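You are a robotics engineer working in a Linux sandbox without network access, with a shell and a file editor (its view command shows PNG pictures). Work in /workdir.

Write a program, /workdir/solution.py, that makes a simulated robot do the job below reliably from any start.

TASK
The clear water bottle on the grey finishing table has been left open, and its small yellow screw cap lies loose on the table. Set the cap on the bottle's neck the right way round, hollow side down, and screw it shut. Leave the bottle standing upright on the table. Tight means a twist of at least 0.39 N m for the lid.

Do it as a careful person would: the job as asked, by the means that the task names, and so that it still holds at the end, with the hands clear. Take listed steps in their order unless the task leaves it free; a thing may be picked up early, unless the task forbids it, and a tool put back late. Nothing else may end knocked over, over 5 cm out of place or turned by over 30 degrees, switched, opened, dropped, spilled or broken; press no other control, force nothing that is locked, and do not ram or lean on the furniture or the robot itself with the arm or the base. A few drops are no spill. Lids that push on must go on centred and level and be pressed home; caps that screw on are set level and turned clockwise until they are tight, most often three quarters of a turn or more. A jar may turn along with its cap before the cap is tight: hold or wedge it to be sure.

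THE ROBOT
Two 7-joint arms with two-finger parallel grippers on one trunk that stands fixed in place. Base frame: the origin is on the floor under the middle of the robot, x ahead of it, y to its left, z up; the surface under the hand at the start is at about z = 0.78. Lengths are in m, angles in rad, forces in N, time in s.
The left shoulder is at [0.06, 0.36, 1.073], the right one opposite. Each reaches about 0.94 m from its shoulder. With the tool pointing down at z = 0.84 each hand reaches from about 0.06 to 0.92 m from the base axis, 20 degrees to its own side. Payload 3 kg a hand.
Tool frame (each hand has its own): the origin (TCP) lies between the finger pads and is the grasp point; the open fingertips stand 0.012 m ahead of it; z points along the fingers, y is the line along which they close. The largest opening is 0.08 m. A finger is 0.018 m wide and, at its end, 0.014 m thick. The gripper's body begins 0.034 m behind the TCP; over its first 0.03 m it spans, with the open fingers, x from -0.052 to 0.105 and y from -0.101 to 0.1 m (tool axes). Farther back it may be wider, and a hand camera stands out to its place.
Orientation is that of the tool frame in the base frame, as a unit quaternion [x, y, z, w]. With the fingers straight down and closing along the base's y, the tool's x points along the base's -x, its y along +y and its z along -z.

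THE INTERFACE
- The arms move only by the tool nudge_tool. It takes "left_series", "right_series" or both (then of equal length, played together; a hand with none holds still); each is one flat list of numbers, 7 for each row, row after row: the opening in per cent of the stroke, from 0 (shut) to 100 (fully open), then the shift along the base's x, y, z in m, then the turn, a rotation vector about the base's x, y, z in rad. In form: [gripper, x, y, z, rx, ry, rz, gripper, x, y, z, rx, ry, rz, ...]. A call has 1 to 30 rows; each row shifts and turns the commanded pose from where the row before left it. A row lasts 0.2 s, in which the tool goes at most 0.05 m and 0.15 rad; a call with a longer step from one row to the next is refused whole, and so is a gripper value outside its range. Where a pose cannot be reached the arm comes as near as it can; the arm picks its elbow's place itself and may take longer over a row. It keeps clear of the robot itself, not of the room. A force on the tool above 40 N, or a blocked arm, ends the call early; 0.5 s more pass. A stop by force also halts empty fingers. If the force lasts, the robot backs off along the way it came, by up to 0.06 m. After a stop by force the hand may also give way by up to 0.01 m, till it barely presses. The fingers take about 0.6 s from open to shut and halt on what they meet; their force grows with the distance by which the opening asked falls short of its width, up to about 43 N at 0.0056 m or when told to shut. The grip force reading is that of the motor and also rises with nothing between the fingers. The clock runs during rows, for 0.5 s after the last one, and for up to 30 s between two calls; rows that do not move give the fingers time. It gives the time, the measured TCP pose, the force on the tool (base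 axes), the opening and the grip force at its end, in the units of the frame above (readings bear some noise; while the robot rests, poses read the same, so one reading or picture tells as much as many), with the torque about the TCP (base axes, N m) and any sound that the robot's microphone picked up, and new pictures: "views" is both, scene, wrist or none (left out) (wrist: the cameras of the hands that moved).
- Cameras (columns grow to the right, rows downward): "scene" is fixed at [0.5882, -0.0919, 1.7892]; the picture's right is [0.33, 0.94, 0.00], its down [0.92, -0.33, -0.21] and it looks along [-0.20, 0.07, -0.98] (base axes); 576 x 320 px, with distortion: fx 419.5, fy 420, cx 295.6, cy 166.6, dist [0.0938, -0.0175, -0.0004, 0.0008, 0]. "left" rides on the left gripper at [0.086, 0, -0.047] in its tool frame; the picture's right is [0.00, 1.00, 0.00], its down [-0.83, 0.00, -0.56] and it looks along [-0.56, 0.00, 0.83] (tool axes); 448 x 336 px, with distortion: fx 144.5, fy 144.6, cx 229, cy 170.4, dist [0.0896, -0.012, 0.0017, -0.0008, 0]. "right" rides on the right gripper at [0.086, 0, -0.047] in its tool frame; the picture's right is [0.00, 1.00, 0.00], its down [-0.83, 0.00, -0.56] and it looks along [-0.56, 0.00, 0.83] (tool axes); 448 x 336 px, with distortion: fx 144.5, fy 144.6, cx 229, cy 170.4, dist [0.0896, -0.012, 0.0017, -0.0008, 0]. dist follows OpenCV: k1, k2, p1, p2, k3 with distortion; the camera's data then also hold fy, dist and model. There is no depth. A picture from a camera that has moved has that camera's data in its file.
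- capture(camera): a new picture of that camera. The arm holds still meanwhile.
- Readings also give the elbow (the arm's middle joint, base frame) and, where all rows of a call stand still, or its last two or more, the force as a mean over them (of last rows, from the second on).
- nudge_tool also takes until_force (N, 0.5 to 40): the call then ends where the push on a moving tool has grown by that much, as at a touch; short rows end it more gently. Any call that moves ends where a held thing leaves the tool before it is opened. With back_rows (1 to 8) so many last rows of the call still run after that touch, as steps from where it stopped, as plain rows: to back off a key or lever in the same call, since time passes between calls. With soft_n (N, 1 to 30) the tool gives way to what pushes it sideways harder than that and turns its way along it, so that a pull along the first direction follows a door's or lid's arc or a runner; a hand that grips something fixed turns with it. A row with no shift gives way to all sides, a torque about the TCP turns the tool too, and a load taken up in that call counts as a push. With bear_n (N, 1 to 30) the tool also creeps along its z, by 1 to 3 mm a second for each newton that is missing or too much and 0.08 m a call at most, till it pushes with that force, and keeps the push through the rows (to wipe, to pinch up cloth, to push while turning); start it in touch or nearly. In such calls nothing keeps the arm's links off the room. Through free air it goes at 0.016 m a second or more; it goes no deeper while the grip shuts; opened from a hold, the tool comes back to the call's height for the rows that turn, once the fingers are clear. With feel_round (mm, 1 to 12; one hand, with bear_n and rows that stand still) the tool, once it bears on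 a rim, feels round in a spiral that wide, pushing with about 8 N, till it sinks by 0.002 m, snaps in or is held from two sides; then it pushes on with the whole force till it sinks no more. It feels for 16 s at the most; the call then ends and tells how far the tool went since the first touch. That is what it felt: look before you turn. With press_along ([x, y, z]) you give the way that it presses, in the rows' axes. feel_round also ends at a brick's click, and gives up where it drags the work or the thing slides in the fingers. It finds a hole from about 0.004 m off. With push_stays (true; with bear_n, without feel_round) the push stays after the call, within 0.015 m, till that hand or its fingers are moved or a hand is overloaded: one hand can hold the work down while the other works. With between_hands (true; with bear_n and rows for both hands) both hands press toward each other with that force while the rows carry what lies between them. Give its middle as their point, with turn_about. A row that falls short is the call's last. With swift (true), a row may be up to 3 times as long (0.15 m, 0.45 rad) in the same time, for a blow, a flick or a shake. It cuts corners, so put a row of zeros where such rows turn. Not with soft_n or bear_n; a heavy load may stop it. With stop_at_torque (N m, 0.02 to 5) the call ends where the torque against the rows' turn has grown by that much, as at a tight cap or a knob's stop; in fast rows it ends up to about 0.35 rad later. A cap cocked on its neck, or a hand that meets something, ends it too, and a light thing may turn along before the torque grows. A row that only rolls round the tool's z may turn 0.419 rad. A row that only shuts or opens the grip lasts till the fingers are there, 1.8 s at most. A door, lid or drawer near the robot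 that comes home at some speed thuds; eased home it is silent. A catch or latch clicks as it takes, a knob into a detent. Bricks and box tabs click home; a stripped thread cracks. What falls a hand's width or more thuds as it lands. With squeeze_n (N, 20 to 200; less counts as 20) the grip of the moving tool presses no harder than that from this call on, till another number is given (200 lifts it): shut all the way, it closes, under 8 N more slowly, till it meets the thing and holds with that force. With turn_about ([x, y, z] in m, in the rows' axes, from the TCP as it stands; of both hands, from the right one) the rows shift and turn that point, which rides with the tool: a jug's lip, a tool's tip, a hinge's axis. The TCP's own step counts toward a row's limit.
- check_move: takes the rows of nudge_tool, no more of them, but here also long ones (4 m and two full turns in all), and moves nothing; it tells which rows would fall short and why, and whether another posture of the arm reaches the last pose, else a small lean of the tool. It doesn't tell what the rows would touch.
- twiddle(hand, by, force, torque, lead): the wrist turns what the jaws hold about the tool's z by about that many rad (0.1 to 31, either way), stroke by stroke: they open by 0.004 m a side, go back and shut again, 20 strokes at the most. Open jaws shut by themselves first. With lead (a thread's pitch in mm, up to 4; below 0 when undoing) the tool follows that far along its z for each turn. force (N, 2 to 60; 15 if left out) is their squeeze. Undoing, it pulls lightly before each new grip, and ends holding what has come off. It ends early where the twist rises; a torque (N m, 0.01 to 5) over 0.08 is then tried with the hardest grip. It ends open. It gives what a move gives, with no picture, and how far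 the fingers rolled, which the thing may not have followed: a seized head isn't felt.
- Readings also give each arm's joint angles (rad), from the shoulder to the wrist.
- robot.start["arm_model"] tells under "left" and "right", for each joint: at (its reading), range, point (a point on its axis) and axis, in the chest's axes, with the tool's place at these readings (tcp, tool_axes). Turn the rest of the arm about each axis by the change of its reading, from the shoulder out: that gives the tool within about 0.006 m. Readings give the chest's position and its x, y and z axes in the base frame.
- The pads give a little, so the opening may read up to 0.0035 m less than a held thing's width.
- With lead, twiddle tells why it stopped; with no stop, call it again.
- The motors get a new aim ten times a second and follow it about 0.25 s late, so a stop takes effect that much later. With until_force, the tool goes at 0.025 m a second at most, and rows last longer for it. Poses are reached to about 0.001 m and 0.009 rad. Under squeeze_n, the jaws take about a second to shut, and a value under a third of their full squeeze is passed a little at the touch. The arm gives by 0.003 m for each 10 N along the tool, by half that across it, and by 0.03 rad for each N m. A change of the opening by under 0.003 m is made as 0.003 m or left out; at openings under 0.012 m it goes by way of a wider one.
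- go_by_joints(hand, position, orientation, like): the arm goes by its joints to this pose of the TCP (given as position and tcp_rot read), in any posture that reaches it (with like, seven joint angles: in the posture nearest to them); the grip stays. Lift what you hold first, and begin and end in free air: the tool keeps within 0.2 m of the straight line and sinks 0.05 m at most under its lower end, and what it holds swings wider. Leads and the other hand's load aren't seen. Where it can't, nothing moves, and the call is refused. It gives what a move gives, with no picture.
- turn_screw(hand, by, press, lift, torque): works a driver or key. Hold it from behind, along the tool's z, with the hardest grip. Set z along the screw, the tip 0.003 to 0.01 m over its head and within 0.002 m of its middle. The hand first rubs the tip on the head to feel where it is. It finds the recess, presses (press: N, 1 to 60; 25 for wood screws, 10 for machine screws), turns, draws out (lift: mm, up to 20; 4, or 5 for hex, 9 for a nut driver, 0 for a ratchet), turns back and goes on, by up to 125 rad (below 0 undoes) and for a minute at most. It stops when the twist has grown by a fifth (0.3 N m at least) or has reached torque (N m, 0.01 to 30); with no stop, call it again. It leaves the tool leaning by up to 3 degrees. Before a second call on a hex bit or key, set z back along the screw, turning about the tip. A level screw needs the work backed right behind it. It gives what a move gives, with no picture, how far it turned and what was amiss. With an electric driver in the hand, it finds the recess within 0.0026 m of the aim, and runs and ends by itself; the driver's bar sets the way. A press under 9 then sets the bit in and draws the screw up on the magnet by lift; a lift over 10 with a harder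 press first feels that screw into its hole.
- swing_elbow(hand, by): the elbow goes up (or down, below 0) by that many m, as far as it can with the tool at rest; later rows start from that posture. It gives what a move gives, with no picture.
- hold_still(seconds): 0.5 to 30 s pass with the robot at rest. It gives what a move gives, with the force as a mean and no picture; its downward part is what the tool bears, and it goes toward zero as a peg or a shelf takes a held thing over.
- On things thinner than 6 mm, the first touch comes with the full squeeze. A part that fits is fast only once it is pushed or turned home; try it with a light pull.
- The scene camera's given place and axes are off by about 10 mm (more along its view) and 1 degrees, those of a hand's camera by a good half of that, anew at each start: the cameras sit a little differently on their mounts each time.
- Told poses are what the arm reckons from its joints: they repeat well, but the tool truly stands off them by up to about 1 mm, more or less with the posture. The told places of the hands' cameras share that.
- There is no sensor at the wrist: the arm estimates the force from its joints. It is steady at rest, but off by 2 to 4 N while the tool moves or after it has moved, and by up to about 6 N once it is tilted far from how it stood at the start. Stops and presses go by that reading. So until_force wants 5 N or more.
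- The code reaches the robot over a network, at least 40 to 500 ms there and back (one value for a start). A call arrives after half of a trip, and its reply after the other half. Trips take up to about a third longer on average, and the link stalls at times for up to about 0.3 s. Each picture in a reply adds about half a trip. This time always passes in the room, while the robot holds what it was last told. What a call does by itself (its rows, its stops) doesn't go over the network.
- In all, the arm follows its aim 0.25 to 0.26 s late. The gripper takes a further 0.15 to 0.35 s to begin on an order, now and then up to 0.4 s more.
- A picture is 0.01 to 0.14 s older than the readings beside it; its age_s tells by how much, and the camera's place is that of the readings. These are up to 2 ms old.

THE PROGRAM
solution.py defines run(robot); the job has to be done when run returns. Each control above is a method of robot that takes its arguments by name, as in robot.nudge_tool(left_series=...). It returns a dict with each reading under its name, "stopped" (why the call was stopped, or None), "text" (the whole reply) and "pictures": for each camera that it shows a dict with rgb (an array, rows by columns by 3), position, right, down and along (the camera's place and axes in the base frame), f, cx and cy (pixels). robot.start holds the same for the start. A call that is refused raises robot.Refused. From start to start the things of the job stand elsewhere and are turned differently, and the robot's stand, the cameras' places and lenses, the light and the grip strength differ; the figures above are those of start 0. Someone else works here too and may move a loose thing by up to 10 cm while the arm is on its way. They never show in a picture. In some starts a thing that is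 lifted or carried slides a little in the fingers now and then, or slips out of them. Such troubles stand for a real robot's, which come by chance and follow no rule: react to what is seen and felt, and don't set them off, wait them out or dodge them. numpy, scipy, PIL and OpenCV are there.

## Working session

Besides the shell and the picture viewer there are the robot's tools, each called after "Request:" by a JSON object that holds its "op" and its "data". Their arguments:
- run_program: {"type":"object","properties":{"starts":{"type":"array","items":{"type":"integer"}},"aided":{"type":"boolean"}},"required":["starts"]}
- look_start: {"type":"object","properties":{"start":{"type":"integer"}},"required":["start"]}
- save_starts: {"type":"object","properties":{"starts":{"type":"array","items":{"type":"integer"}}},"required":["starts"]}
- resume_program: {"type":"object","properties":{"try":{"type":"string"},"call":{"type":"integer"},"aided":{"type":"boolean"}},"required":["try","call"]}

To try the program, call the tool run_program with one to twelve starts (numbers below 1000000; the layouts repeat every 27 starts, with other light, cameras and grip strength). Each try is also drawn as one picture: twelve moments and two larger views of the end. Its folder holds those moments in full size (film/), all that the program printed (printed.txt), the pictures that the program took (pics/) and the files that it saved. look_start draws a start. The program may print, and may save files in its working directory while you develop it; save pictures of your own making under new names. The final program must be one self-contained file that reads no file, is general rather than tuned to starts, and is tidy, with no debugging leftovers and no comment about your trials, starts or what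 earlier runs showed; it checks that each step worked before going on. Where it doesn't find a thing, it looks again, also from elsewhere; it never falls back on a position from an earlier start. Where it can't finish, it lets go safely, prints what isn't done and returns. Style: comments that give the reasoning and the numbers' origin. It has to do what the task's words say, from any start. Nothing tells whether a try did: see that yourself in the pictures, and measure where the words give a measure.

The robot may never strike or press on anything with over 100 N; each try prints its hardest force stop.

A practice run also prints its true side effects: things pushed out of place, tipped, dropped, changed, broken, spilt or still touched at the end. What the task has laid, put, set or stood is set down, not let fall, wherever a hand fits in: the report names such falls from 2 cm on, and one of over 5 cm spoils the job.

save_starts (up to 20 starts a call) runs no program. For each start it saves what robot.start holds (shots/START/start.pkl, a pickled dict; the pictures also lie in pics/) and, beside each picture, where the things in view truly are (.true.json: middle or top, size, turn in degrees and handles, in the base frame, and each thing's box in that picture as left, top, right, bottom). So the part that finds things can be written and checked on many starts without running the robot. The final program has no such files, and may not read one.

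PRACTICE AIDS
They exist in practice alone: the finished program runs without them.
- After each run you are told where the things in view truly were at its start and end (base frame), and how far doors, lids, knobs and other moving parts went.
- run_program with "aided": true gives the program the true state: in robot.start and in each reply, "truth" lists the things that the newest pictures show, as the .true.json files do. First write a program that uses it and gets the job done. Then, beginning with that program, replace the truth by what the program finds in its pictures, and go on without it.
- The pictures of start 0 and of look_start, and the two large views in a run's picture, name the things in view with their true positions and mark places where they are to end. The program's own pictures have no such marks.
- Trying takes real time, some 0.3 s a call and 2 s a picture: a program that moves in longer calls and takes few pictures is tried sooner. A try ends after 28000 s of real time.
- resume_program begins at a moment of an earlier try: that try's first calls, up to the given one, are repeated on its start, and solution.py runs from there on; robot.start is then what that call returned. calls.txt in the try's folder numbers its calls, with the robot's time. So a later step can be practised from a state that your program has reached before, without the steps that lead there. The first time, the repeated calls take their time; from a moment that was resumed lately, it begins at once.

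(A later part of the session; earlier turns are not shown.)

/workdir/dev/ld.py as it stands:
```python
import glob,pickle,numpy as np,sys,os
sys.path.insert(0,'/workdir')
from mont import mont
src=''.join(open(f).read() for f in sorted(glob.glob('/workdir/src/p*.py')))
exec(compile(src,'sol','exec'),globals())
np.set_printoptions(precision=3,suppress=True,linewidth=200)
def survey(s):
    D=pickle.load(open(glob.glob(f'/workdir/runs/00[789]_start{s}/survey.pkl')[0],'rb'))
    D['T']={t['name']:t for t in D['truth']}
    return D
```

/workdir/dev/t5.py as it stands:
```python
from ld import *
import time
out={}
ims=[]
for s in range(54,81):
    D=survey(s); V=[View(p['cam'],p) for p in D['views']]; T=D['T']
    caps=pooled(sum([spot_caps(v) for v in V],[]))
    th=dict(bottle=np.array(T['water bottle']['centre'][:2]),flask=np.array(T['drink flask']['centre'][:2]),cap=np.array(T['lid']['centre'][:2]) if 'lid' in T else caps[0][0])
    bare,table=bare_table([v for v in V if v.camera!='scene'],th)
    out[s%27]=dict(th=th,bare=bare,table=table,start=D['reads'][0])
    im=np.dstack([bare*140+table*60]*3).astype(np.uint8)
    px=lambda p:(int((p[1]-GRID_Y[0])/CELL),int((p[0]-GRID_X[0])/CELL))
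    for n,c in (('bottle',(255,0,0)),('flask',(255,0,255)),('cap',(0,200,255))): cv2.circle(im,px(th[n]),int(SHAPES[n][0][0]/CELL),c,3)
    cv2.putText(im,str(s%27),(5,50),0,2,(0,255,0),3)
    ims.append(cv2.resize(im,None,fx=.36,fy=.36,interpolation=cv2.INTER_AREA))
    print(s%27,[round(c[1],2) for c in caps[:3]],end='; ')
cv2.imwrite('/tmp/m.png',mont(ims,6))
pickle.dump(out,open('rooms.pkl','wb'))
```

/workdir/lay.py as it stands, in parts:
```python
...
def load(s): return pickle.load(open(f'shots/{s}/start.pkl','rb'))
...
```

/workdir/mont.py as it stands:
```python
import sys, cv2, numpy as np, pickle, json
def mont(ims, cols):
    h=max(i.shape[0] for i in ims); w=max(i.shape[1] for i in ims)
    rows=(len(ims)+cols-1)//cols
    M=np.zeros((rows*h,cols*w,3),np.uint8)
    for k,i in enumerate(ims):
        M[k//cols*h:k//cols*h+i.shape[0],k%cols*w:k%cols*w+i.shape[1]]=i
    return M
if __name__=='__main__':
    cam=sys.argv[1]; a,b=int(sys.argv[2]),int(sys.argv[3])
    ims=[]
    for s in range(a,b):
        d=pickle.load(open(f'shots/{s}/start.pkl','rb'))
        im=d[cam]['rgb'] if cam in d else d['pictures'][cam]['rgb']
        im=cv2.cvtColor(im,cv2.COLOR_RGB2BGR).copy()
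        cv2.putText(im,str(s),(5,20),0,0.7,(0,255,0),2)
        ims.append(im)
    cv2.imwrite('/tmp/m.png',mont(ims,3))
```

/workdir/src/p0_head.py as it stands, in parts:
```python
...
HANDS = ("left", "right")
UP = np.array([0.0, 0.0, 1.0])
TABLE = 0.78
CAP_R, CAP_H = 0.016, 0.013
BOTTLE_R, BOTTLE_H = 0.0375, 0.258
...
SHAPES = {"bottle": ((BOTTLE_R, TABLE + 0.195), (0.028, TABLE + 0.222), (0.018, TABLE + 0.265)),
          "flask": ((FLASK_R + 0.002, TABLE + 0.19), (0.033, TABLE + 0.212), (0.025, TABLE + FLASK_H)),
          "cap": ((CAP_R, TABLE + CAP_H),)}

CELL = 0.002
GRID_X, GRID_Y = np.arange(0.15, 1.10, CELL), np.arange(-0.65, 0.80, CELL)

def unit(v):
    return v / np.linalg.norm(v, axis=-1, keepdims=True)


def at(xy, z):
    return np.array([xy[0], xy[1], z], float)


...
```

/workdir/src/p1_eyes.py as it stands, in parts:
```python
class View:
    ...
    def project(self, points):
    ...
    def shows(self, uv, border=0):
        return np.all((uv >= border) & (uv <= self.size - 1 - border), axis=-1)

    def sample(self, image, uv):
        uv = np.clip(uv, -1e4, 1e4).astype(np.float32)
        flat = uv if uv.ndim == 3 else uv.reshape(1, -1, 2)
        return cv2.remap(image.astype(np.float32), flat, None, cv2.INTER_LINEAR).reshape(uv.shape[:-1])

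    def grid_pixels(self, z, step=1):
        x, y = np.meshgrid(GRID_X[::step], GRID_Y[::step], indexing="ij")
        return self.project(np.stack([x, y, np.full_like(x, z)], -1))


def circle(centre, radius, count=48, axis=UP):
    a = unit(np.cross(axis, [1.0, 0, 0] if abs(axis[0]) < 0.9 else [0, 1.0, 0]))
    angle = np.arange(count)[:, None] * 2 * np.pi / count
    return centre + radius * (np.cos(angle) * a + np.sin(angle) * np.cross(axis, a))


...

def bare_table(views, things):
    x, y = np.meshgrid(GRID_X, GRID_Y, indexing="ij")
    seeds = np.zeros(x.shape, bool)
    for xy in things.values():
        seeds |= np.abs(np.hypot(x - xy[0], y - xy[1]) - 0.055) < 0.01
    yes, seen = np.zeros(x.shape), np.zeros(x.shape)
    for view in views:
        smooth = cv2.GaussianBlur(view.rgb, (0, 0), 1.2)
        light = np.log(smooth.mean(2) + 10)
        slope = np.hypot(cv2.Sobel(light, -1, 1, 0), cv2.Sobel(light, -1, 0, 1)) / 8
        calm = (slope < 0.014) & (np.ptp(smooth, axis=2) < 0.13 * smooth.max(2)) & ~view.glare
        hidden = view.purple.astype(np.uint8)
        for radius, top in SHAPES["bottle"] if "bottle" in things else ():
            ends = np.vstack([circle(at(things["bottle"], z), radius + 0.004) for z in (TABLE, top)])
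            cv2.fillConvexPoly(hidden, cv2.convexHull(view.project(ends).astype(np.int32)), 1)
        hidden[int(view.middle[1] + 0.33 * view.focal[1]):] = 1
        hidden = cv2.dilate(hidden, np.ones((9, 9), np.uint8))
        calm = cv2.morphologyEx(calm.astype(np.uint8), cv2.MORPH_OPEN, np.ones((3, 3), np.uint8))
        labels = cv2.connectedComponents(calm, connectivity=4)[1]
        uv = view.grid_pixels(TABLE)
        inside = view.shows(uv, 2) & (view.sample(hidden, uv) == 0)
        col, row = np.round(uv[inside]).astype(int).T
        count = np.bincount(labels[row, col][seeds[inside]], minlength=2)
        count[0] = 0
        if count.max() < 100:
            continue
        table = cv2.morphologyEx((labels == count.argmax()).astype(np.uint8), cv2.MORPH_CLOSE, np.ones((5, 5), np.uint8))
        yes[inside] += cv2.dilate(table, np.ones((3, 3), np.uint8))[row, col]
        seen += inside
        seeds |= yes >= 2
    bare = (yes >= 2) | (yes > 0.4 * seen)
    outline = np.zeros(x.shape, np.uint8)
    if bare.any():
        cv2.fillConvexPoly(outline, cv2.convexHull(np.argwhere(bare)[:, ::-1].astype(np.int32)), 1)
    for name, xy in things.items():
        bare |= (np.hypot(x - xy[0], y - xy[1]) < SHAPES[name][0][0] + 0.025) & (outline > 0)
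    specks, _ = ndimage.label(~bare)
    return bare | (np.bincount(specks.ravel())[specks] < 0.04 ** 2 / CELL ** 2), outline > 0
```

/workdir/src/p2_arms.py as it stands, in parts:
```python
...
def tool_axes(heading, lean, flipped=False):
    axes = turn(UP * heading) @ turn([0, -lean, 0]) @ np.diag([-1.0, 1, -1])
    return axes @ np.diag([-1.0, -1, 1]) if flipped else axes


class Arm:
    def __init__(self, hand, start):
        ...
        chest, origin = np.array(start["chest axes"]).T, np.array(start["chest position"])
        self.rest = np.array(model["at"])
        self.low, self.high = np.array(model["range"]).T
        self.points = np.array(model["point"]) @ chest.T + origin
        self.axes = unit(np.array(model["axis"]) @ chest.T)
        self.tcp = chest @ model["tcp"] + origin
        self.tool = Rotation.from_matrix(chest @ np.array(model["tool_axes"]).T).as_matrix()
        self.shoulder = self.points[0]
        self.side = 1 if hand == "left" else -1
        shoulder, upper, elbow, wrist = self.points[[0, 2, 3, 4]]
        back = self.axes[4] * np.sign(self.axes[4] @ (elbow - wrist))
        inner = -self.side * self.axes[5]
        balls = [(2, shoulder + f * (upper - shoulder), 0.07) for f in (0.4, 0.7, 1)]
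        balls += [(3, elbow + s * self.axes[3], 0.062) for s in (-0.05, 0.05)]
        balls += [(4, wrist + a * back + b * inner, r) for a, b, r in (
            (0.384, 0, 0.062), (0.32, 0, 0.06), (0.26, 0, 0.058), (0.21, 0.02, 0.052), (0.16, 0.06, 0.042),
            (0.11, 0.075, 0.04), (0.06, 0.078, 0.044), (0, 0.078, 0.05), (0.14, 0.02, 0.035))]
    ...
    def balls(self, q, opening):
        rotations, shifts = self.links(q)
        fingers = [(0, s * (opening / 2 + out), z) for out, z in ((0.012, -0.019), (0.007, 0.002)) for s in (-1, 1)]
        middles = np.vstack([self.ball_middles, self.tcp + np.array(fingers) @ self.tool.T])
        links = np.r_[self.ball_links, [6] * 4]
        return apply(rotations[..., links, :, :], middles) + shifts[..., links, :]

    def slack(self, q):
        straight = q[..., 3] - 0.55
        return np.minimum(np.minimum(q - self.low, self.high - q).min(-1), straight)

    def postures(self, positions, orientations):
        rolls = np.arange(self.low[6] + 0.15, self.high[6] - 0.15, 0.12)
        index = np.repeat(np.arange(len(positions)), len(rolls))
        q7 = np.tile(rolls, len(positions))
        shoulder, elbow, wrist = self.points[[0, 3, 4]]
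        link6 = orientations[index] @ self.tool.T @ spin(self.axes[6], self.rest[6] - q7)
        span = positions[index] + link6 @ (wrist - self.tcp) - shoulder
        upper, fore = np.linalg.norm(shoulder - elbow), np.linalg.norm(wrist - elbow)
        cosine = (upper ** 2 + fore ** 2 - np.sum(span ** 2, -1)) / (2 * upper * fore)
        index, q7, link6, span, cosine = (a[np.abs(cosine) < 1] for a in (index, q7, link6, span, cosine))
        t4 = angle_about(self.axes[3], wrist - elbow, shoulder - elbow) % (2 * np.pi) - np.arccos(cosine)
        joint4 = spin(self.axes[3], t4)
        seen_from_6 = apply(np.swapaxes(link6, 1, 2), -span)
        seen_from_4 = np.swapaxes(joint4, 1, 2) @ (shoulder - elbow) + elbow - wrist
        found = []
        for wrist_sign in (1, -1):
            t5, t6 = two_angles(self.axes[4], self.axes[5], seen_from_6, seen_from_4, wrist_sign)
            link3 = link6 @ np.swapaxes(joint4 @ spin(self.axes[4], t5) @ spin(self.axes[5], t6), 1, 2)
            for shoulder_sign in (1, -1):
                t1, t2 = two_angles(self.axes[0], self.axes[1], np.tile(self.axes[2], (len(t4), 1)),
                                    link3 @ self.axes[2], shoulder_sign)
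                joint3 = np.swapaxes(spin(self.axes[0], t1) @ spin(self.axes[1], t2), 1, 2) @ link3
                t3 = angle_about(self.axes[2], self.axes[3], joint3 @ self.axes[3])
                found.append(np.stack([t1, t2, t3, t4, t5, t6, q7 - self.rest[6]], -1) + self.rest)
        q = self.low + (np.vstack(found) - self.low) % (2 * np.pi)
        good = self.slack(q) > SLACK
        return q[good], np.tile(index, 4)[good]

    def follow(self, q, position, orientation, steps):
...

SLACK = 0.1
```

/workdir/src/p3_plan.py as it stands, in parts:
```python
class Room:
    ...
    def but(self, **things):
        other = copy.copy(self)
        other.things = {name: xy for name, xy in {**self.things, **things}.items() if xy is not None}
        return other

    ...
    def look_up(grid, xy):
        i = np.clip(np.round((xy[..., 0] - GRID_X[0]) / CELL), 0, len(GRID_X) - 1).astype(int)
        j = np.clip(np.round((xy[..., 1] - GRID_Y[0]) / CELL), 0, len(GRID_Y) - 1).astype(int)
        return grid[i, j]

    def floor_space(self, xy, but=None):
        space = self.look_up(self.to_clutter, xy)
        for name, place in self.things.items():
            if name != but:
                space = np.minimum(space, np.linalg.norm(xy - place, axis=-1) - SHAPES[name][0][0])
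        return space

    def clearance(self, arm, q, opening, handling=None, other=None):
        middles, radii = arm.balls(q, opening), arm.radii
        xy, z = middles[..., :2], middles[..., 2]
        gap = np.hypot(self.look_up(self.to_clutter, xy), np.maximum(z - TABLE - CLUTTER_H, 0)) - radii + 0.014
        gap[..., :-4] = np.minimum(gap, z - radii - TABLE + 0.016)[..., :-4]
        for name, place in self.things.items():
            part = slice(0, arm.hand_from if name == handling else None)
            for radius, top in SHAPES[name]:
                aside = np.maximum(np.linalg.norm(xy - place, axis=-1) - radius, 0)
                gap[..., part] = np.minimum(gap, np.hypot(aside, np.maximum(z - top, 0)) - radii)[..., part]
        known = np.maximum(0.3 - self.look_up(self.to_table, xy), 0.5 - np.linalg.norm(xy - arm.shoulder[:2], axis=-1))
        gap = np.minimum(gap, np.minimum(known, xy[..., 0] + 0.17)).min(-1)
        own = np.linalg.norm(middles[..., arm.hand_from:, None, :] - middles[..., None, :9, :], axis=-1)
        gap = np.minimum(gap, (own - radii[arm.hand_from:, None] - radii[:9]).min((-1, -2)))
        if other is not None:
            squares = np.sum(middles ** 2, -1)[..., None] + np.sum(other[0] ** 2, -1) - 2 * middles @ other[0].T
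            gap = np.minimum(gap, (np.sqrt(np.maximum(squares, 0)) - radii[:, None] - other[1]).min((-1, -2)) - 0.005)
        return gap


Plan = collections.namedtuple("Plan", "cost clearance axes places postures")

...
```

View /tmp/m.png

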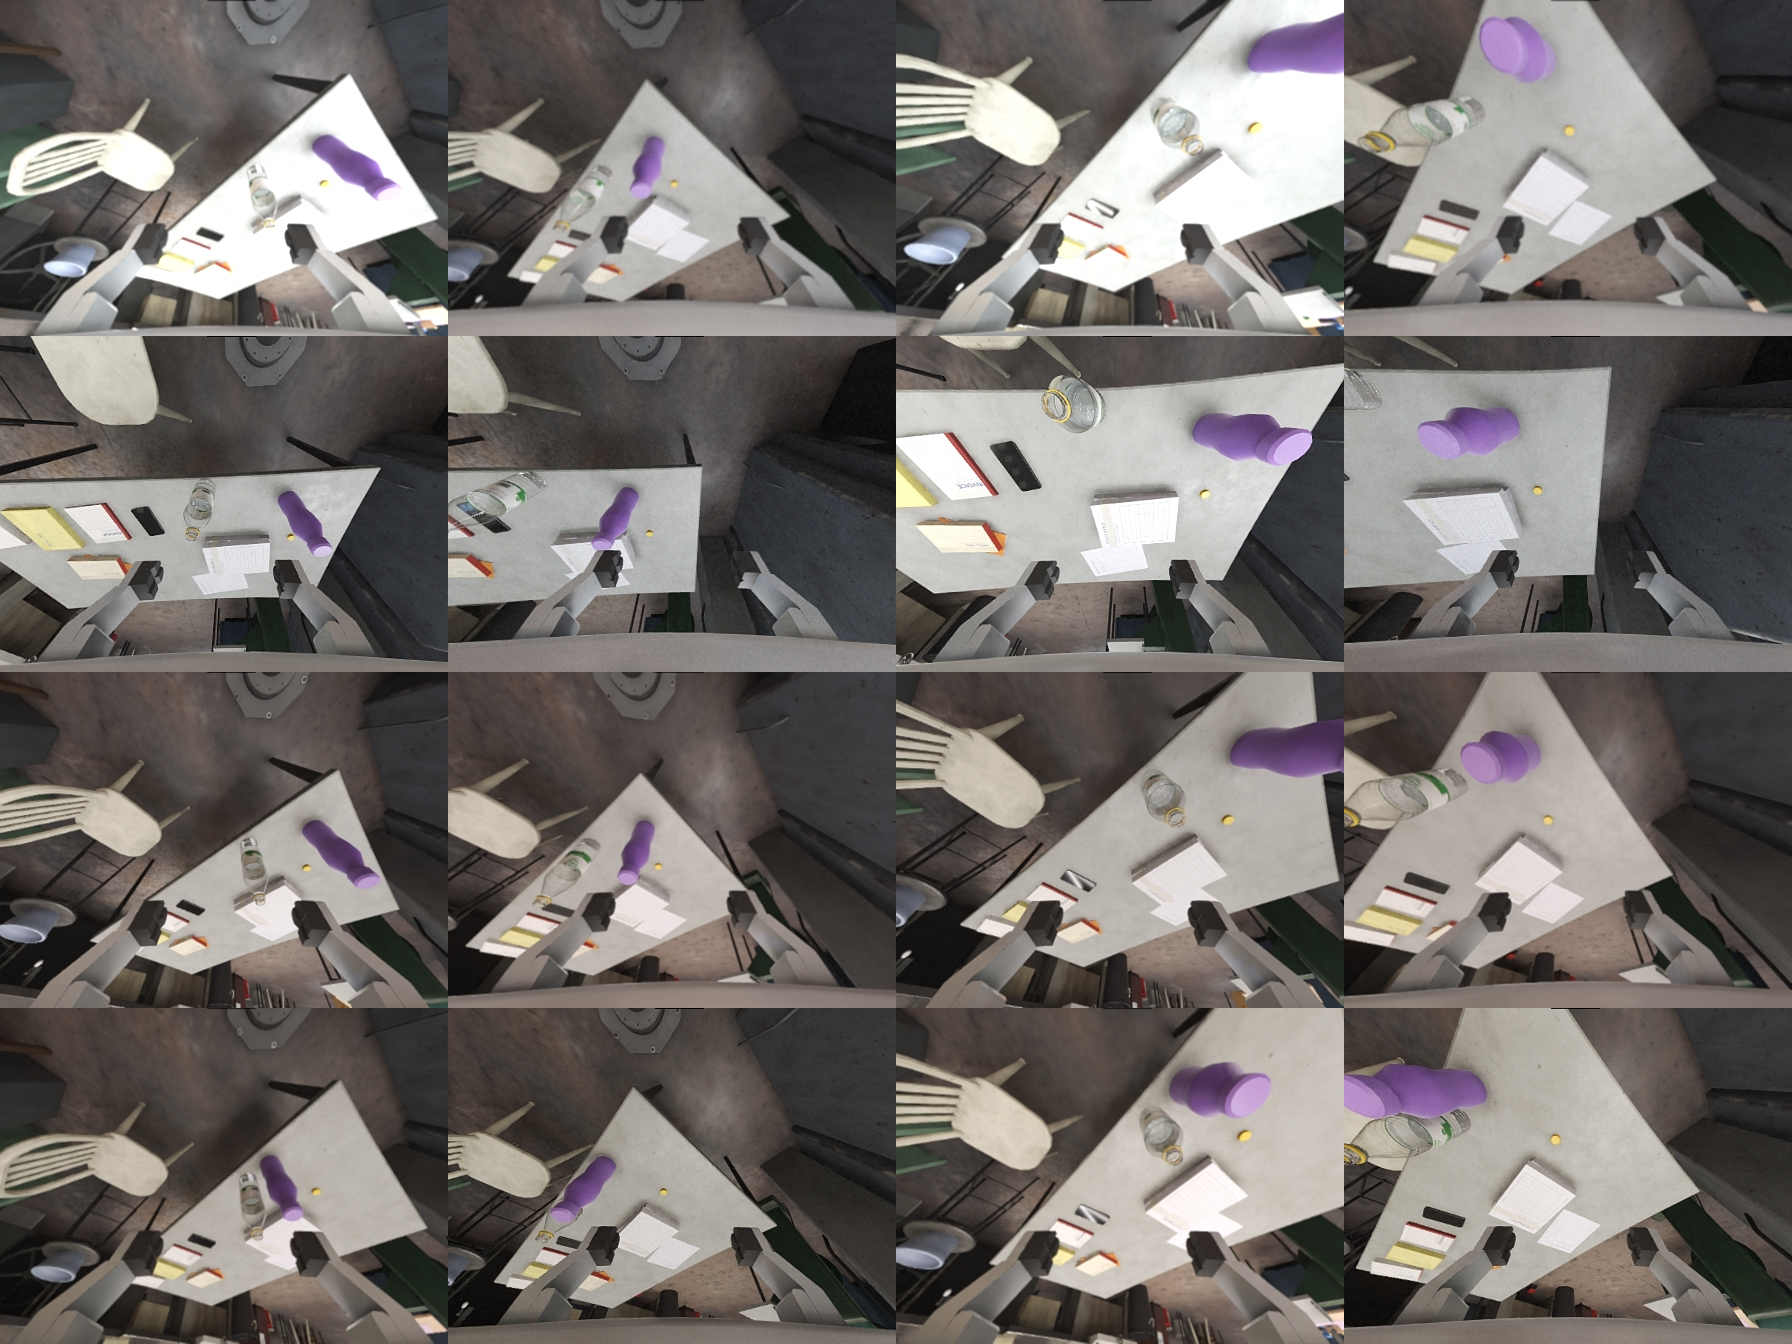

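```bash
cd /workdir && python - <<'E'
s=open('src/p1_eyes.py').read()
i=s.index('def bare_table')
s=s[:i]+'''def bare_table(views, things):
    x, y = np.meshgrid(GRID_X, GRID_Y, indexing="ij")
    seeds = np.zeros(x.shape, bool)
    for xy in things.values():
        seeds |= np.abs(np.hypot(x - xy[0], y - xy[1]) - 0.055) < 0.01
    patches = []
    for view in views:
        smooth = cv2.GaussianBlur(view.rgb, (0, 0), 1.2)
        light = np.log(smooth.mean(2) + 10)
        slope = np.hypot(cv2.Sobel(light, -1, 1, 0), cv2.Sobel(light, -1, 0, 1)) / 8
        calm = (slope < 0.014) & (np.ptp(smooth, axis=2) < 0.13 * smooth.max(2)) & ~view.glare
        hidden = (view.purple | view.glare).astype(np.uint8)
        for radius, top in SHAPES["bottle"] if "bottle" in things else ():
            ends = np.vstack([circle(at(things["bottle"], z), radius + 0.004) for z in (TABLE, top)])
            cv2.fillConvexPoly(hidden, cv2.convexHull(view.project(ends).astype(np.int32)), 1)
        hidden[int(view.middle[1] + 0.33 * view.focal[1]):] = 1
        labels = cv2.connectedComponents(ndimage.binary_opening(calm).astype(np.uint8), connectivity=4)[1]
        uv = view.grid_pixels(TABLE)
        inside = view.shows(uv, 2) & (view.sample(ndimage.maximum_filter(hidden, 9), uv) == 0)
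        patches.append((labels, inside, tuple(np.round(uv[inside]).astype(int).T[::-1])))
    seen = sum(inside.astype(int) for _, inside, _ in patches)
    for _ in range(3):
        yes = np.zeros(x.shape, int)
        for labels, inside, pixels in patches:
            hits = np.bincount(labels[pixels][seeds[inside]], minlength=labels.max() + 1)
            hits[0] = 0
            cells = np.bincount(labels[pixels], minlength=labels.max() + 1)
            table = ((hits >= 100) & ((hits == hits.max()) | (hits > 0.5 * cells)))[labels]
            yes[inside] += ndimage.minimum_filter(ndimage.maximum_filter(table, 7), 5)[pixels]
        seeds = (yes >= 2) | (yes > 0.4 * seen)
    parts, _ = ndimage.label(ndimage.minimum_filter((yes >= 2) & (yes > 0.4 * seen), 5))
    outline = np.zeros(x.shape, np.uint8)
    main = np.bincount(parts.ravel())[parts] * (parts > 0) > 0.15 ** 2 / CELL ** 2
    if main.any():
        cv2.fillConvexPoly(outline, cv2.convexHull(np.argwhere(main)[:, ::-1].astype(np.int32)), 1)
    outline = ndimage.maximum_filter(outline, 5) > 0
    unseen = (yes == 0) & (seen < 2)
    for name, xy in things.items():
        unseen |= np.hypot(x - xy[0], y - xy[1]) < SHAPES[name][0][0] + 0.02
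    bare = (seeds | ~outline)[tuple(ndimage.distance_transform_edt(unseen, return_indices=True)[1])]
    specks, _ = ndimage.label(ndimage.binary_opening(~bare, iterations=6))
    return outline & (bare | ~ndimage.binary_dilation(specks > 0, iterations=12)), outline
'''
open('src/p1_eyes.py','w').write(s)
E
cd dev && time python t5.py
```

```text
0 [1.83, 0.16]; 1 [2.29, 0.28]; 2 [1.37, 0.41, 0.25]; 3 [1.77, 0.23, 0.1]; 4 [2.02, 0.11]; 5 [1.39]; 6 [1.05, 0.15, 0.14]; 7 [1.95]; 8 [0.73, 0.72]; 9 [2.0, 0.19, 0.13]; 10 [1.71, 0.19, 0.18]; 11 [1.36, 0.2]; 12 [2.38]; 13 [0.92, 0.14, 0.12]; 14 [2.14, 0.34]; 15 [2.52, 0.39, 0.24]; 16 [0.94, 0.25, 0.14]; 17 [1.87, 0.25, 0.15]; 18 [2.05, 0.18, 0.15]; 19 [1.6, 0.34, 0.11]; 20 [0.95, 0.11]; 21 [1.76, 0.14]; 22 [2.23, 0.17]; 23 [1.72, 0.34]; 24 [1.77, 0.14, 0.13]; 25 [2.29]; 26 [1.56, 0.42, 0.2]; 
real	0m19.584s
user	0m18.975s
sys	0m0.764s
```

View /tmp/m.png

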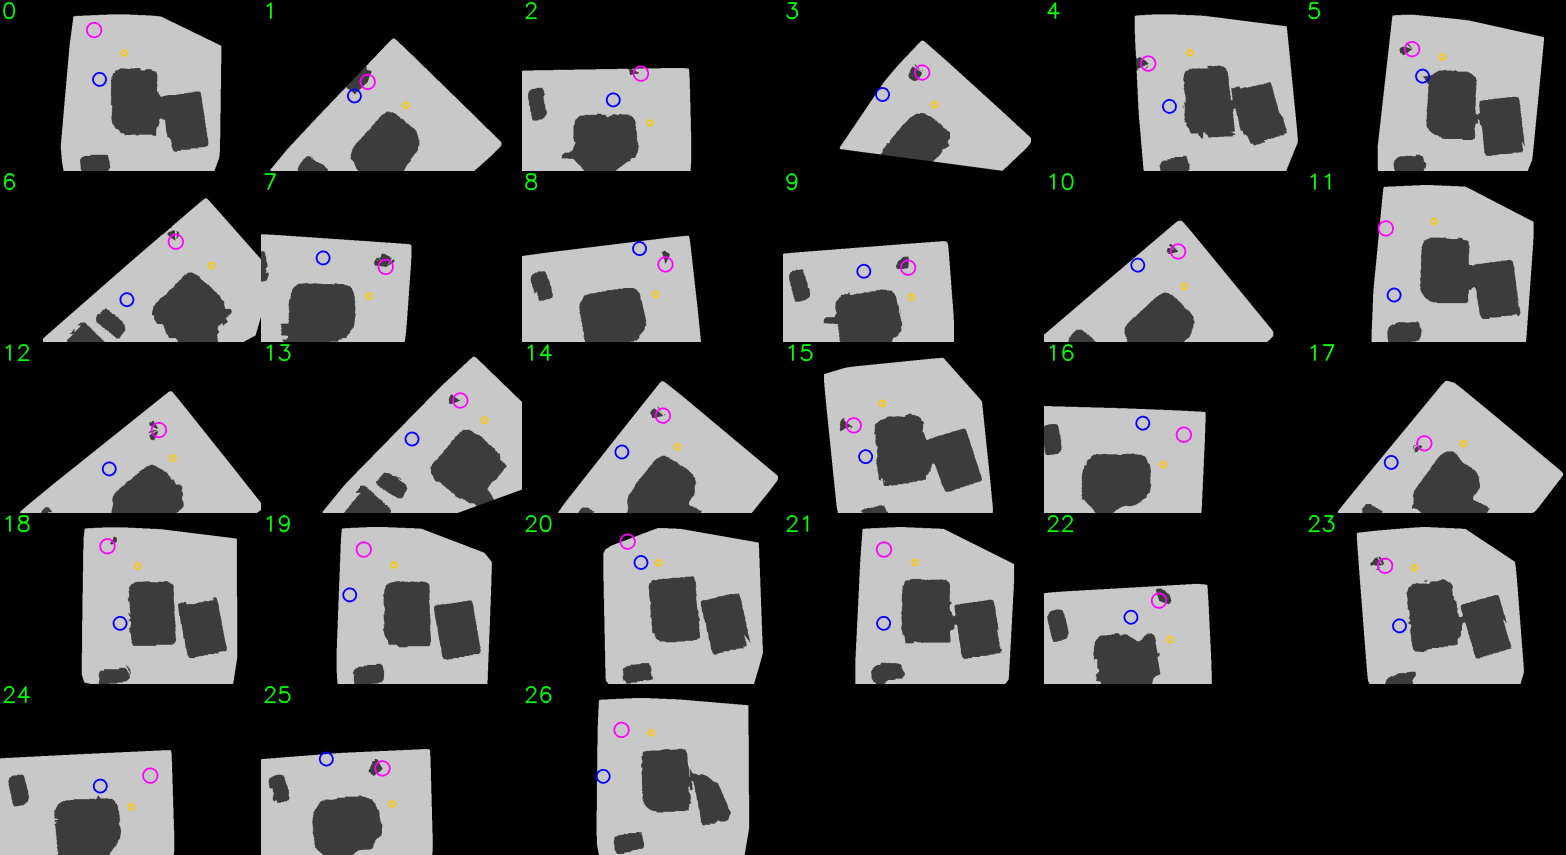

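```bash
cd /workdir && python - <<'E'
s=open('src/p1_eyes.py').read()
i=s.index('    specks, _ = ndimage.label(ndimage.binary_opening')
s=s[:i]+'''    lumps, _ = ndimage.label(ndimage.binary_opening(outline & ~bare, iterations=2))
    return outline & ((lumps == 0) | (np.bincount(lumps.ravel())[lumps] < 0.075 ** 2 / CELL ** 2)), outline
'''
open('src/p1_eyes.py','w').write(s)
E
cd dev && python t5.py >/dev/null; python -c "
import cv2;a=cv2.imread('/tmp/m.png');cv2.imwrite('/tmp/m.png',cv2.resize(a,None,fx=.7,fy=.7,interpolation=cv2.INTER_AREA))"; cat e4.py; ls ../runs/006_start4
```

```text
import pickle
def run(robot):
    b=B(robot); log=[]
    rng=np.random.default_rng(0)
    def mv(h,p,R,**k):
        q0=b.last[h+'_joint angles']; p0,R0=b.pose(h); t0=b.last['time']
        r=b.move(h,p,R,**k)
        log.append(dict(h=h,q0=q0,q1=r[h+'_joint angles'],p0=p0,R0=R0,p=np.array(p),R=R,p1=b.pose(h)[0],R1=b.pose(h)[1],dt=r['time']-t0,k=k,stop=r['stopped'],elbow=r[h+'_elbow']))
        if r['stopped']: print(r['stopped'])
    b.move('left',[0.45,0.45,1.25],tool(0,0))
    h='right'
    for i in range(14):
        p=np.array([rng.uniform(.45,.75),rng.uniform(-.45,-.05),rng.uniform(1.15,1.25)])
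        R=tool(rng.uniform(-.3,1.2),rng.uniform(0.3,1.2))
        mv(h,p,R,step=[0.04,0.015][i%2])
        if i%3==0:
            mv(h,p,R,tail=10)
    pickle.dump(dict(log=log,start={k:v for k,v in robot.start.items() if k!='pictures'}),open('log.pkl','wb'))
    p,R=b.pose(h); b.rep(h)
    r=b.call('swing_elbow',hand=h,by=-0.1); b.rep(h,'sw'); print(r[h+'_elbow']); b.extra(); robot.capture(camera='scene')
    q=np.array(r[h+'_joint angles'])
    b.move(h,p,R,tail=15); b.rep(h,'rest')
    b.move(h,p+[0,0,0.05],R,step=0.01); b.rep(h,'up')
    r=b.call('go_by_joints',hand=h,position=list(p),orientation=list(Rot.from_matrix(R).as_quat()),like=list(q)); b.rep(h,'gbj'); b.extra()
    r=b.call('go_by_joints',hand=h,position=list(p+[0,0,0.03]),orientation=list(Rot.from_matrix(R).as_quat()),like=list(q)); b.rep(h,'gbj'); b.extra()
    r=b.call('go_by_joints',hand=h,position=[0.5,-0.3,1.15],orientation=list(Rot.from_matrix(tool(1.0,np.pi/2)).as_quat()),like=[1.269, -1.278, -1.381, 2.672, 0.688, 0.44, -1.998]); b.rep(h,'gbj'); b.extra(); robot.capture(camera='scene')
    r=b.call('go_by_joints',hand=h,position=[0.6,-0.3,1.15],orientation=list(Rot.from_matrix(tool(0,0)).as_quat()),like=[0,0.3,0,1.8,0,1.2,0]); b.rep(h,'gbj'); b.extra(); robot.capture(camera='scene')
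calls.txt
film
film.png
log.pkl
pics
printed.txt
solution.py
```

View /tmp/m.png

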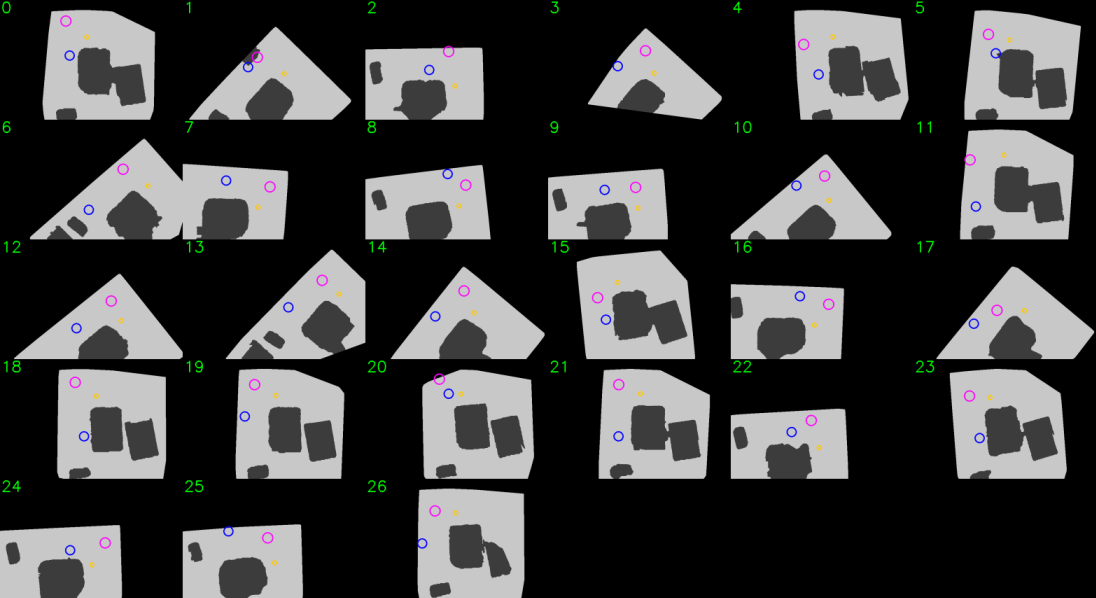

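```bash
cd /workdir && python - <<'E'
import cv2,numpy as np
from mont import mont
ims=[]
for n in ('006','008','010','023','026','028','031','039'):
    a=cv2.imread(f'runs/004_start0/pics/{n}_left.png')
    ims.append(cv2.resize(a[140:280,159:299],None,fx=3,fy=3,interpolation=cv2.INTER_CUBIC))
cv2.imwrite('/tmp/m.png',mont(ims,4))
E
```

```text
(no output)
```

View /tmp/m.png

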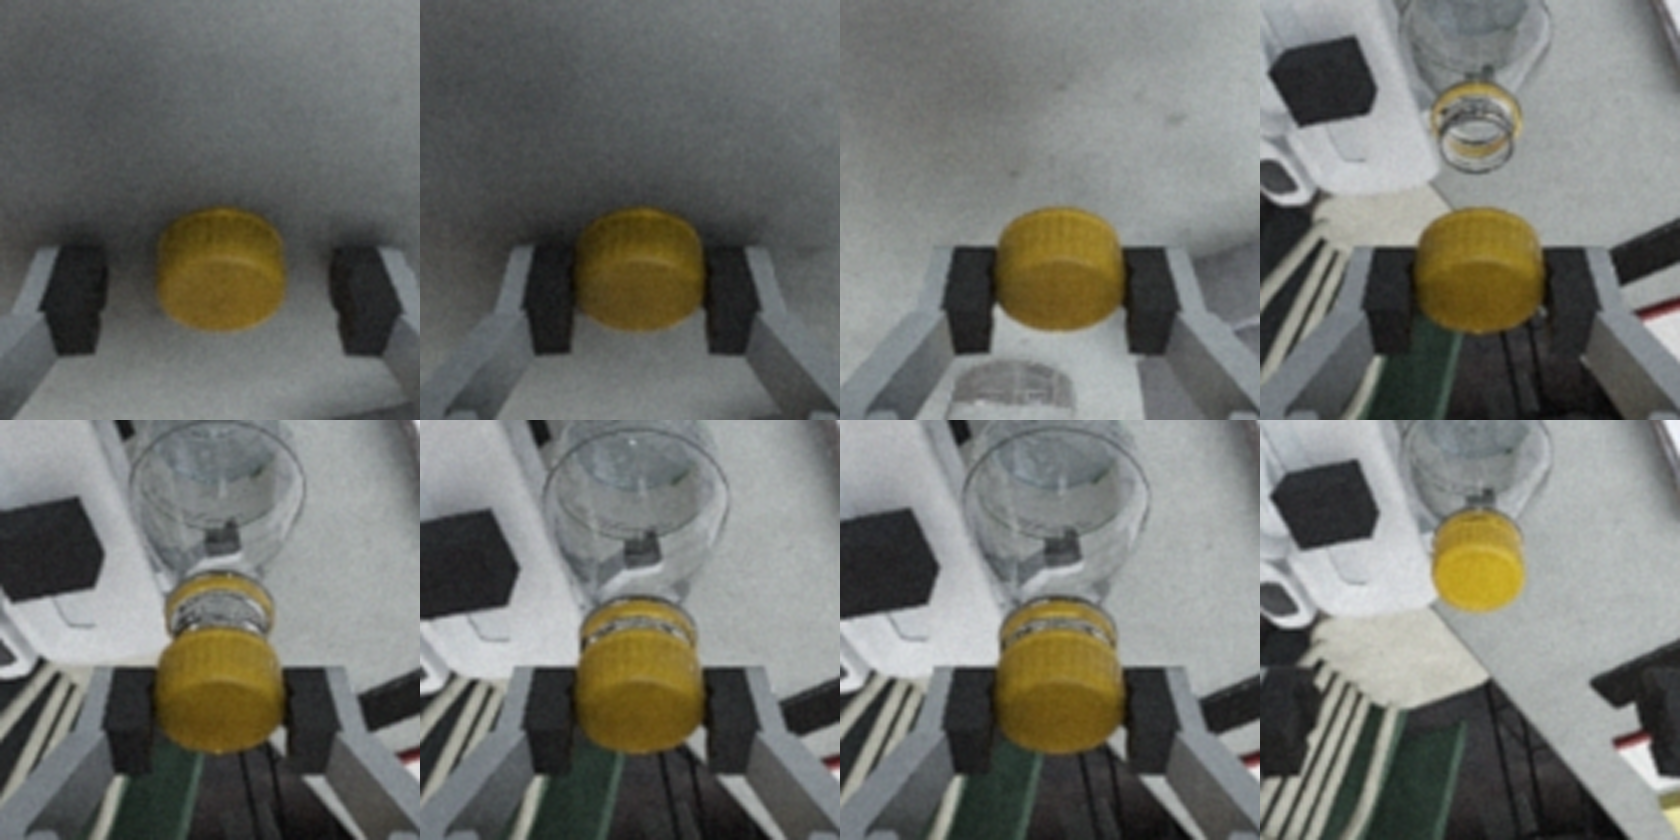

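```bash
cd /workdir && python - <<'E'
s=open('src/p2_arms.py').read()
s=s.replace("\nSLACK = 0.1\n","\n").replace("straight = q[..., 3] - 0.55","straight = q[..., 3] - 0.5")
open('src/p2_arms.py','w').write(s)
s=open('src/p0_head.py').read()
s=s.replace("CELL = 0.002\n","""SEATED_Z = TABLE + BOTTLE_H
CARRY_Z = {"bottle": TABLE + 0.248, "flask": TABLE + 0.242}
OPEN, CAP_OPEN = 0.08, 0.056
CLEAR, ROOMY = 0.02, 0.05
SLACK = 0.15
TRAVEL_Z = TABLE + 0.33

CELL = 0.002
""")
open('src/p0_head.py','w').write(s)
s=open('src/p3_plan.py').read()
i=s.index('Plan = collections')
s=s[:i]+'''Path = collections.namedtuple("Path", "cost clearance hand axes places postures")
Plan = collections.namedtuple("Plan", "cost paths")


def worry(clearance):
    return 2 * np.clip((ROOMY - clearance) / (ROOMY - CLEAR), 0, None) ** 2


def cheapest(plans):
    return min(filter(None, plans), key=lambda plan: plan.cost, default=None)


def plan_path(room, arm, options, opening, handling=None, other=None, near=None, roll=0):
    """options: (cost, axes, places)"""
    costs, axes, places = (np.array(column) for column in zip(*options))
    q, index = arm.postures(places[:, 0], axes, roll)
    if not len(q):
        return None
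    clear = room.clearance(arm, q, opening, handling, other)
    change = (q - (arm.home if near is None else near)) * [1, 1, 1, 0.3, 1, 0.3, 0.3]
    cost = costs[index] + 0.06 * np.linalg.norm(change, axis=1) + 3 * np.clip(0.35 - arm.slack(q), 0, None)
    order = [k for k in np.argsort(cost + worry(clear)) if clear[k] > CLEAR]
    for first in range(0, min(len(order), 160), 40):
        pick = np.array(order[first:first + 40])
        path, least, good = [q[pick]], clear[pick], np.ones(len(pick), bool)
        for leg in range(1, places.shape[1]):
            length = np.linalg.norm(places[index[pick], leg] - places[index[pick], leg - 1], axis=1).max()
            steps, reached = arm.follow(path[-1], places[index[pick], leg], axes[index[pick]], int(length / 0.03) + 1)
            good &= reached & (arm.slack(steps).min(0) > SLACK)
            least = np.minimum(least, room.clearance(arm, steps, opening, handling).min(0))
            path.append(steps[-1])
        total = np.where(good & (least > CLEAR), cost[pick] + worry(least), np.inf)
        k = total.argmin()
        if np.isfinite(total[k]):
            option = index[pick[k]]
            return Path(total[k], least[k], arm.hand, axes[option], places[option], np.array(path)[:, k])
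    return None


def bearing(arm, xy):
    return np.arctan2(xy[1] - arm.shoulder[1], xy[0] - arm.shoulder[0])


def from_above(arm, place, lean, swings, onward=()):
    inward = unit(at(arm.shoulder - place, 0))
    options = []
    for heading in bearing(arm, place) + np.radians(swings):
        axes = tool_axes(heading, abs(lean), lean > 0)
        look = place + 0.02 * UP - 0.045 * axes[:, 2]
        for back in (0, 0.07):
            entry = at(look + back * inward, max(TRAVEL_Z, look[2] + 0.06))
            options.append((0.3 * back + 2 * lean ** 2, axes, [*onward, place, place + 0.02 * UP, look, entry]))
    return options


def lean_of(axes):
    return np.arccos(np.clip(-axes[2, 2], -1, 1)) * np.sign(axes[2, 0])


def cap_grip_height(lean):
    return TABLE + 0.0022 + 0.012 * np.cos(lean) + 0.007 * abs(np.sin(lean))


def plan_pick(room, arm):
    best = None
    for lean in np.radians([0, 15, -15, 25, 35, 45, 55]):
        if best is None or best.cost > 2 * lean ** 2 + 0.1:
            options = from_above(arm, at(room.things["cap"], cap_grip_height(lean)), lean, range(-180, 180, 15))
            best = cheapest([best, plan_path(room, arm, options, CAP_OPEN, "cap")])
    return best


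def plan_seat(room, arm, pick):
    lean = lean_of(pick.axes)
    place = at(room.things["bottle"], SEATED_Z + cap_grip_height(lean) - TABLE - CAP_H / 2)
    options = [(cost - 2 * lean ** 2, *rest) for cost, *rest in from_above(arm, place, lean, range(-180, 180, 30))]
    return plan_path(room.but(cap=None), arm, options, CAP_OPEN, "bottle", near=pick.postures[-1])


def plan_setting(room, arms):
    plans = []
    for arm in arms.values():
        pick = plan_pick(room, arm)
        seat = pick and plan_seat(room, arm, pick)
        plans.append(seat and Plan(pick.cost + seat.cost, {"pick": pick, "seat": seat}))
    return cheapest(plans)


def plan_screwing(room, arms):
    xy, plans = room.things["bottle"], []
    for capper, holder in (arms["left"], arms["right"]), (arms["right"], arms["left"]):
        options = from_above(capper, at(xy, SEATED_Z + 0.008), 0, (-25, 0, 25))
        screw = plan_path(room, capper, options, CAP_OPEN, "bottle", roll=1.5)
        if screw is None:
            continue
        rolled = screw.postures[0] + np.outer([-1, 0, 1, 2], np.eye(7)[6])
        swept = capper.balls(rolled, CAP_OPEN).reshape(-1, 3), np.tile(capper.radii, len(rolled))
        options = []
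        for heading in bearing(holder, xy) + np.radians(range(-110, 111, 10)):
            for flipped, height in (False, 0.16), (True, 0.125):
                axes = tool_axes(heading, np.pi / 2, flipped)
                grip = at(xy, TABLE + height) - 0.0075 * axes[:, 2]
                entry = at(grip - 0.1 * axes[:, 2], TRAVEL_Z + 0.04)
                options.append((0.2 * flipped, axes, [grip, grip - 0.065 * axes[:, 2], entry]))
        hold = plan_path(room.but(cap=None), holder, options, OPEN, "bottle", swept)
        plans.append(hold and Plan(hold.cost + screw.cost, {"hold": hold, "screw": screw}))
    return cheapest(plans)


def plan_carry(room, arms, name, goal):
    goal = at(goal, CARRY_Z[name])
    best = None
    for lean in np.radians([0, 20, 40, 60]):
        for arm in arms.values():
            if best is None or best.cost > 2 * lean ** 2 + 0.1:
                options = from_above(arm, at(room.things[name], goal[2]), lean, range(-90, 91, 30),
                                     onward=[goal, goal + 0.07 * UP, goal])
                best = cheapest([best, plan_path(room.but(**{name: None}), arm, options, OPEN)])
    return best


def free_spots(room, name):
    here, radius = room.things[name], SHAPES[name][0][0]
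    shifts = 0.03 * np.mgrid[-13:14, -13:14].reshape(2, -1).T
    spots = here + shifts[np.argsort(np.linalg.norm(shifts, axis=1))][1:]
    return spots[(room.floor_space(spots, name) > radius + 0.02) & (room.look_up(room.to_edge, spots) > radius + 0.005)
                 & room.passable(name, spots)]


def plan_bottle_at(room, arms, spot, budget=np.inf):
    cost, paths, after = 0, {}, room.but(bottle=spot)
    stages = [lambda: plan_screwing(after, arms)]
    if "cap" in room.things:
        stages.append(lambda: plan_setting(after, arms))
    if np.any(spot != room.things["bottle"]):
        cost += 1 + 2 * np.linalg.norm(spot - room.things["bottle"])
        stages.insert(1, lambda: (path := plan_carry(room, arms, "bottle", spot)) and Plan(path.cost, {"bottle": path}))
    for stage in stages:
        plan = stage() if cost < budget else None
        if plan is None:
            return None
        cost, paths = cost + plan.cost, {**paths, **plan.paths}
    return Plan(cost, paths)


def plan_work(room, arms, keep_free):
    floor = plan_setting(room.but(bottle=None), arms) if False else None
    best = plan_bottle_at(room, arms, room.things["bottle"])
    for spot in free_spots(room, "bottle"):
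        if keep_free is None or np.linalg.norm(spot - keep_free) > 0.11:
            best = cheapest([best, plan_bottle_at(room, arms, spot, best.cost - 0.5 if best else np.inf)])
    return best
'''
s=s.replace('''    def clearance(self''','''    def passable(self, name, goals):
        here = self.things[name]
        way = here + np.linspace(0, 1, 30)[:, None, None] * (goals - here)
        needed = min(SHAPES[name][0][0] + 0.012, self.floor_space(here, name) - 0.003)
        return self.floor_space(way, name).min(0) > needed

    def clearance(self''')
open('src/p3_plan.py','w').write(s)
s=open('src/p2_arms.py').read()
s=s.replace('''    def postures(self, positions, orientations):
        rolls = np.arange(self.low[6] + 0.15, self.high[6] - 0.15, 0.12)''','''    def postures(self, positions, orientations, roll=0):
        rolls = np.arange(self.low[6] + SLACK + roll, self.high[6] - SLACK - roll, 0.12)''')
s=s.replace('''        self.side = 1 if''','''        self.hand, self.home = hand, self.rest
        self.side = 1 if''')
open('src/p2_arms.py','w').write(s)
E
cd dev && cat > t6.py <<'E'
from ld import *
import time
RM=pickle.load(open('rooms.pkl','rb'))
def f(p): 
    return '%s %2.0fmm l%2.0f c%.1f'%(p.hand[0],p.clearance*1e3,np.degrees(lean_of(p.axes)),p.cost)
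for s,d in RM.items():
    if len(sys.argv)>1 and str(s) not in sys.argv[1:]: continue
    room=Room(d['bare'],d['table'],d['th']); A={h:Arm(h,d['start']) for h in HANDS}; th=d['th']; t0=time.time()
    p=plan_work(room,A,None) if cheapest(plan_pick(room.but(bottle=None),a) for a in A.values()) else None
    line='%2d '%s
    if p:
        line+='%.1f '%p.cost+' | '.join(k+' '+f(v) for k,v in p.paths.items())
        if 'bottle' in p.paths: line+=' d%.2f'%np.linalg.norm(p.paths['bottle'].places[0,:2]-th['bottle'])
    print(line,'%.1fs'%(time.time()-t0),flush=True)
E
OMP_NUM_THREADS=1 python t6.py
```

```text
 0 0.2 hold r 48mm l-90 c0.1 | screw l 120mm l 0 c0.0 | pick l 50mm l 0 c0.0 | seat l 120mm l 0 c0.0 0.5s
 1 3.0 hold l 48mm l-90 c0.1 | screw r 57mm l 0 c0.1 | bottle r 29mm l 0 c1.1 | pick l 40mm l-15 c0.4 | seat l 52mm l-15 c0.0 d0.15 50.2s
 2 0.9 hold l 42mm l-90 c0.3 | screw r 113mm l 0 c0.1 | pick l 40mm l-15 c0.5 | seat l 89mm l-15 c0.1 0.2s
 3 1.1 hold l 45mm l-90 c0.2 | screw r 113mm l 0 c0.0 | pick l 34mm l-15 c0.8 | seat l 113mm l-15 c0.0 0.8s
 4 0.4 hold r 48mm l-90 c0.1 | screw l 120mm l 0 c0.1 | pick l 50mm l 0 c0.1 | seat l 120mm l 0 c0.1 0.4s
 5 0.8 hold r 47mm l-90 c0.1 | screw l 82mm l 0 c0.0 | pick l 36mm l-15 c0.7 | seat l 73mm l-15 c0.0 0.9s
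 6 3.2 hold r 35mm l-90 c0.7 | screw l 120mm l 0 c0.1 | bottle l 92mm l40 c1.1 | pick l 52mm l 0 c0.1 | seat l 120mm l 0 c0.1 d0.11 25.3s
 7  0.1s
 8  0.1s
 9 3.9 hold l 37mm l-90 c0.5 | screw r 120mm l 0 c0.1 | pick l 23mm l45 c3.2 | seat l 98mm l45 c0.1 14.8s
10 1.5 hold l 44mm l-90 c0.3 | screw r 120mm l 0 c0.0 | pick l 38mm l35 c1.1 | seat l 112mm l35 c0.0 0.4s
11 1.8 hold l 46mm l-90 c0.2 | screw r 120mm l 0 c0.1 | bottle r 146mm l20 c0.3 | pick r 54mm l 0 c0.1 | seat r 120mm l 0 c0.1 d0.07 2.3s
12 2.8 hold r 47mm l-90 c0.2 | screw l 120mm l 0 c0.1 | bottle r 53mm l20 c0.3 | pick l 47mm l35 c0.8 | seat l 112mm l35 c0.0 d0.13 18.5s
13 2.1 hold r 26mm l-90 c1.5 | screw l 120mm l 0 c0.1 | pick l 52mm l25 c0.5 | seat l 115mm l25 c0.0 4.7s
14 2.0 hold l 47mm l-90 c0.1 | screw r 104mm l 0 c0.1 | bottle r 89mm l 0 c0.1 | pick l 39mm l-15 c0.5 | seat l 117mm l-15 c0.1 d0.04 6.8s
15 2.4 hold l 22mm l90 c2.1 | screw r 79mm l 0 c0.1 | pick r 48mm l 0 c0.1 | seat r 101mm l 0 c0.1 1.3s
16  0.1s
17 4.7 hold l 38mm l-90 c1.0 | screw r 62mm l 0 c0.0 | bottle r 49mm l20 c0.4 | pick r 35mm l45 c2.0 | seat r 51mm l45 c0.1 d0.11 2.0s
18 2.0 hold l 45mm l-90 c0.3 | screw r 120mm l 0 c0.1 | bottle l 190mm l20 c0.3 | pick r 52mm l 0 c0.2 | seat r 68mm l 0 c0.1 d0.04 10.8s
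19 0.3 hold l 47mm l-90 c0.1 | screw r 120mm l 0 c0.0 | pick l 50mm l 0 c0.0 | seat l 120mm l 0 c0.1 0.4s
20 1.8 hold l 46mm l-90 c0.2 | screw r 57mm l 0 c0.0 | bottle l 59mm l 0 c0.1 | pick l 40mm l-15 c0.4 | seat l 52mm l-15 c0.0 d0.04 11.3s
21 0.6 hold l 45mm l-90 c0.2 | screw r 120mm l 0 c0.1 | pick r 52mm l 0 c0.1 | seat r 75mm l 0 c0.1 0.3s
22 2.7 hold r 48mm l-90 c0.1 | screw l 78mm l 0 c0.1 | bottle r 96mm l 0 c0.0 | pick l 41mm l35 c1.2 | seat l 65mm l35 c0.0 d0.12 7.6s
23 1.9 hold l 44mm l-90 c0.2 | screw r 120mm l 0 c0.1 | bottle r 181mm l 0 c0.1 | pick r 46mm l 0 c0.1 | seat r 120mm l 0 c0.1 d0.12 2.8s
24  0.1s
25 1.5 hold l 41mm l-90 c0.8 | screw r 120mm l 0 c0.0 | pick l 48mm l25 c0.6 | seat l 87mm l25 c0.1 0.3s
26 0.4 hold l 48mm l-90 c0.1 | screw r 120mm l 0 c0.0 | pick r 47mm l 0 c0.1 | seat r 120mm l 0 c0.1 0.4s
```

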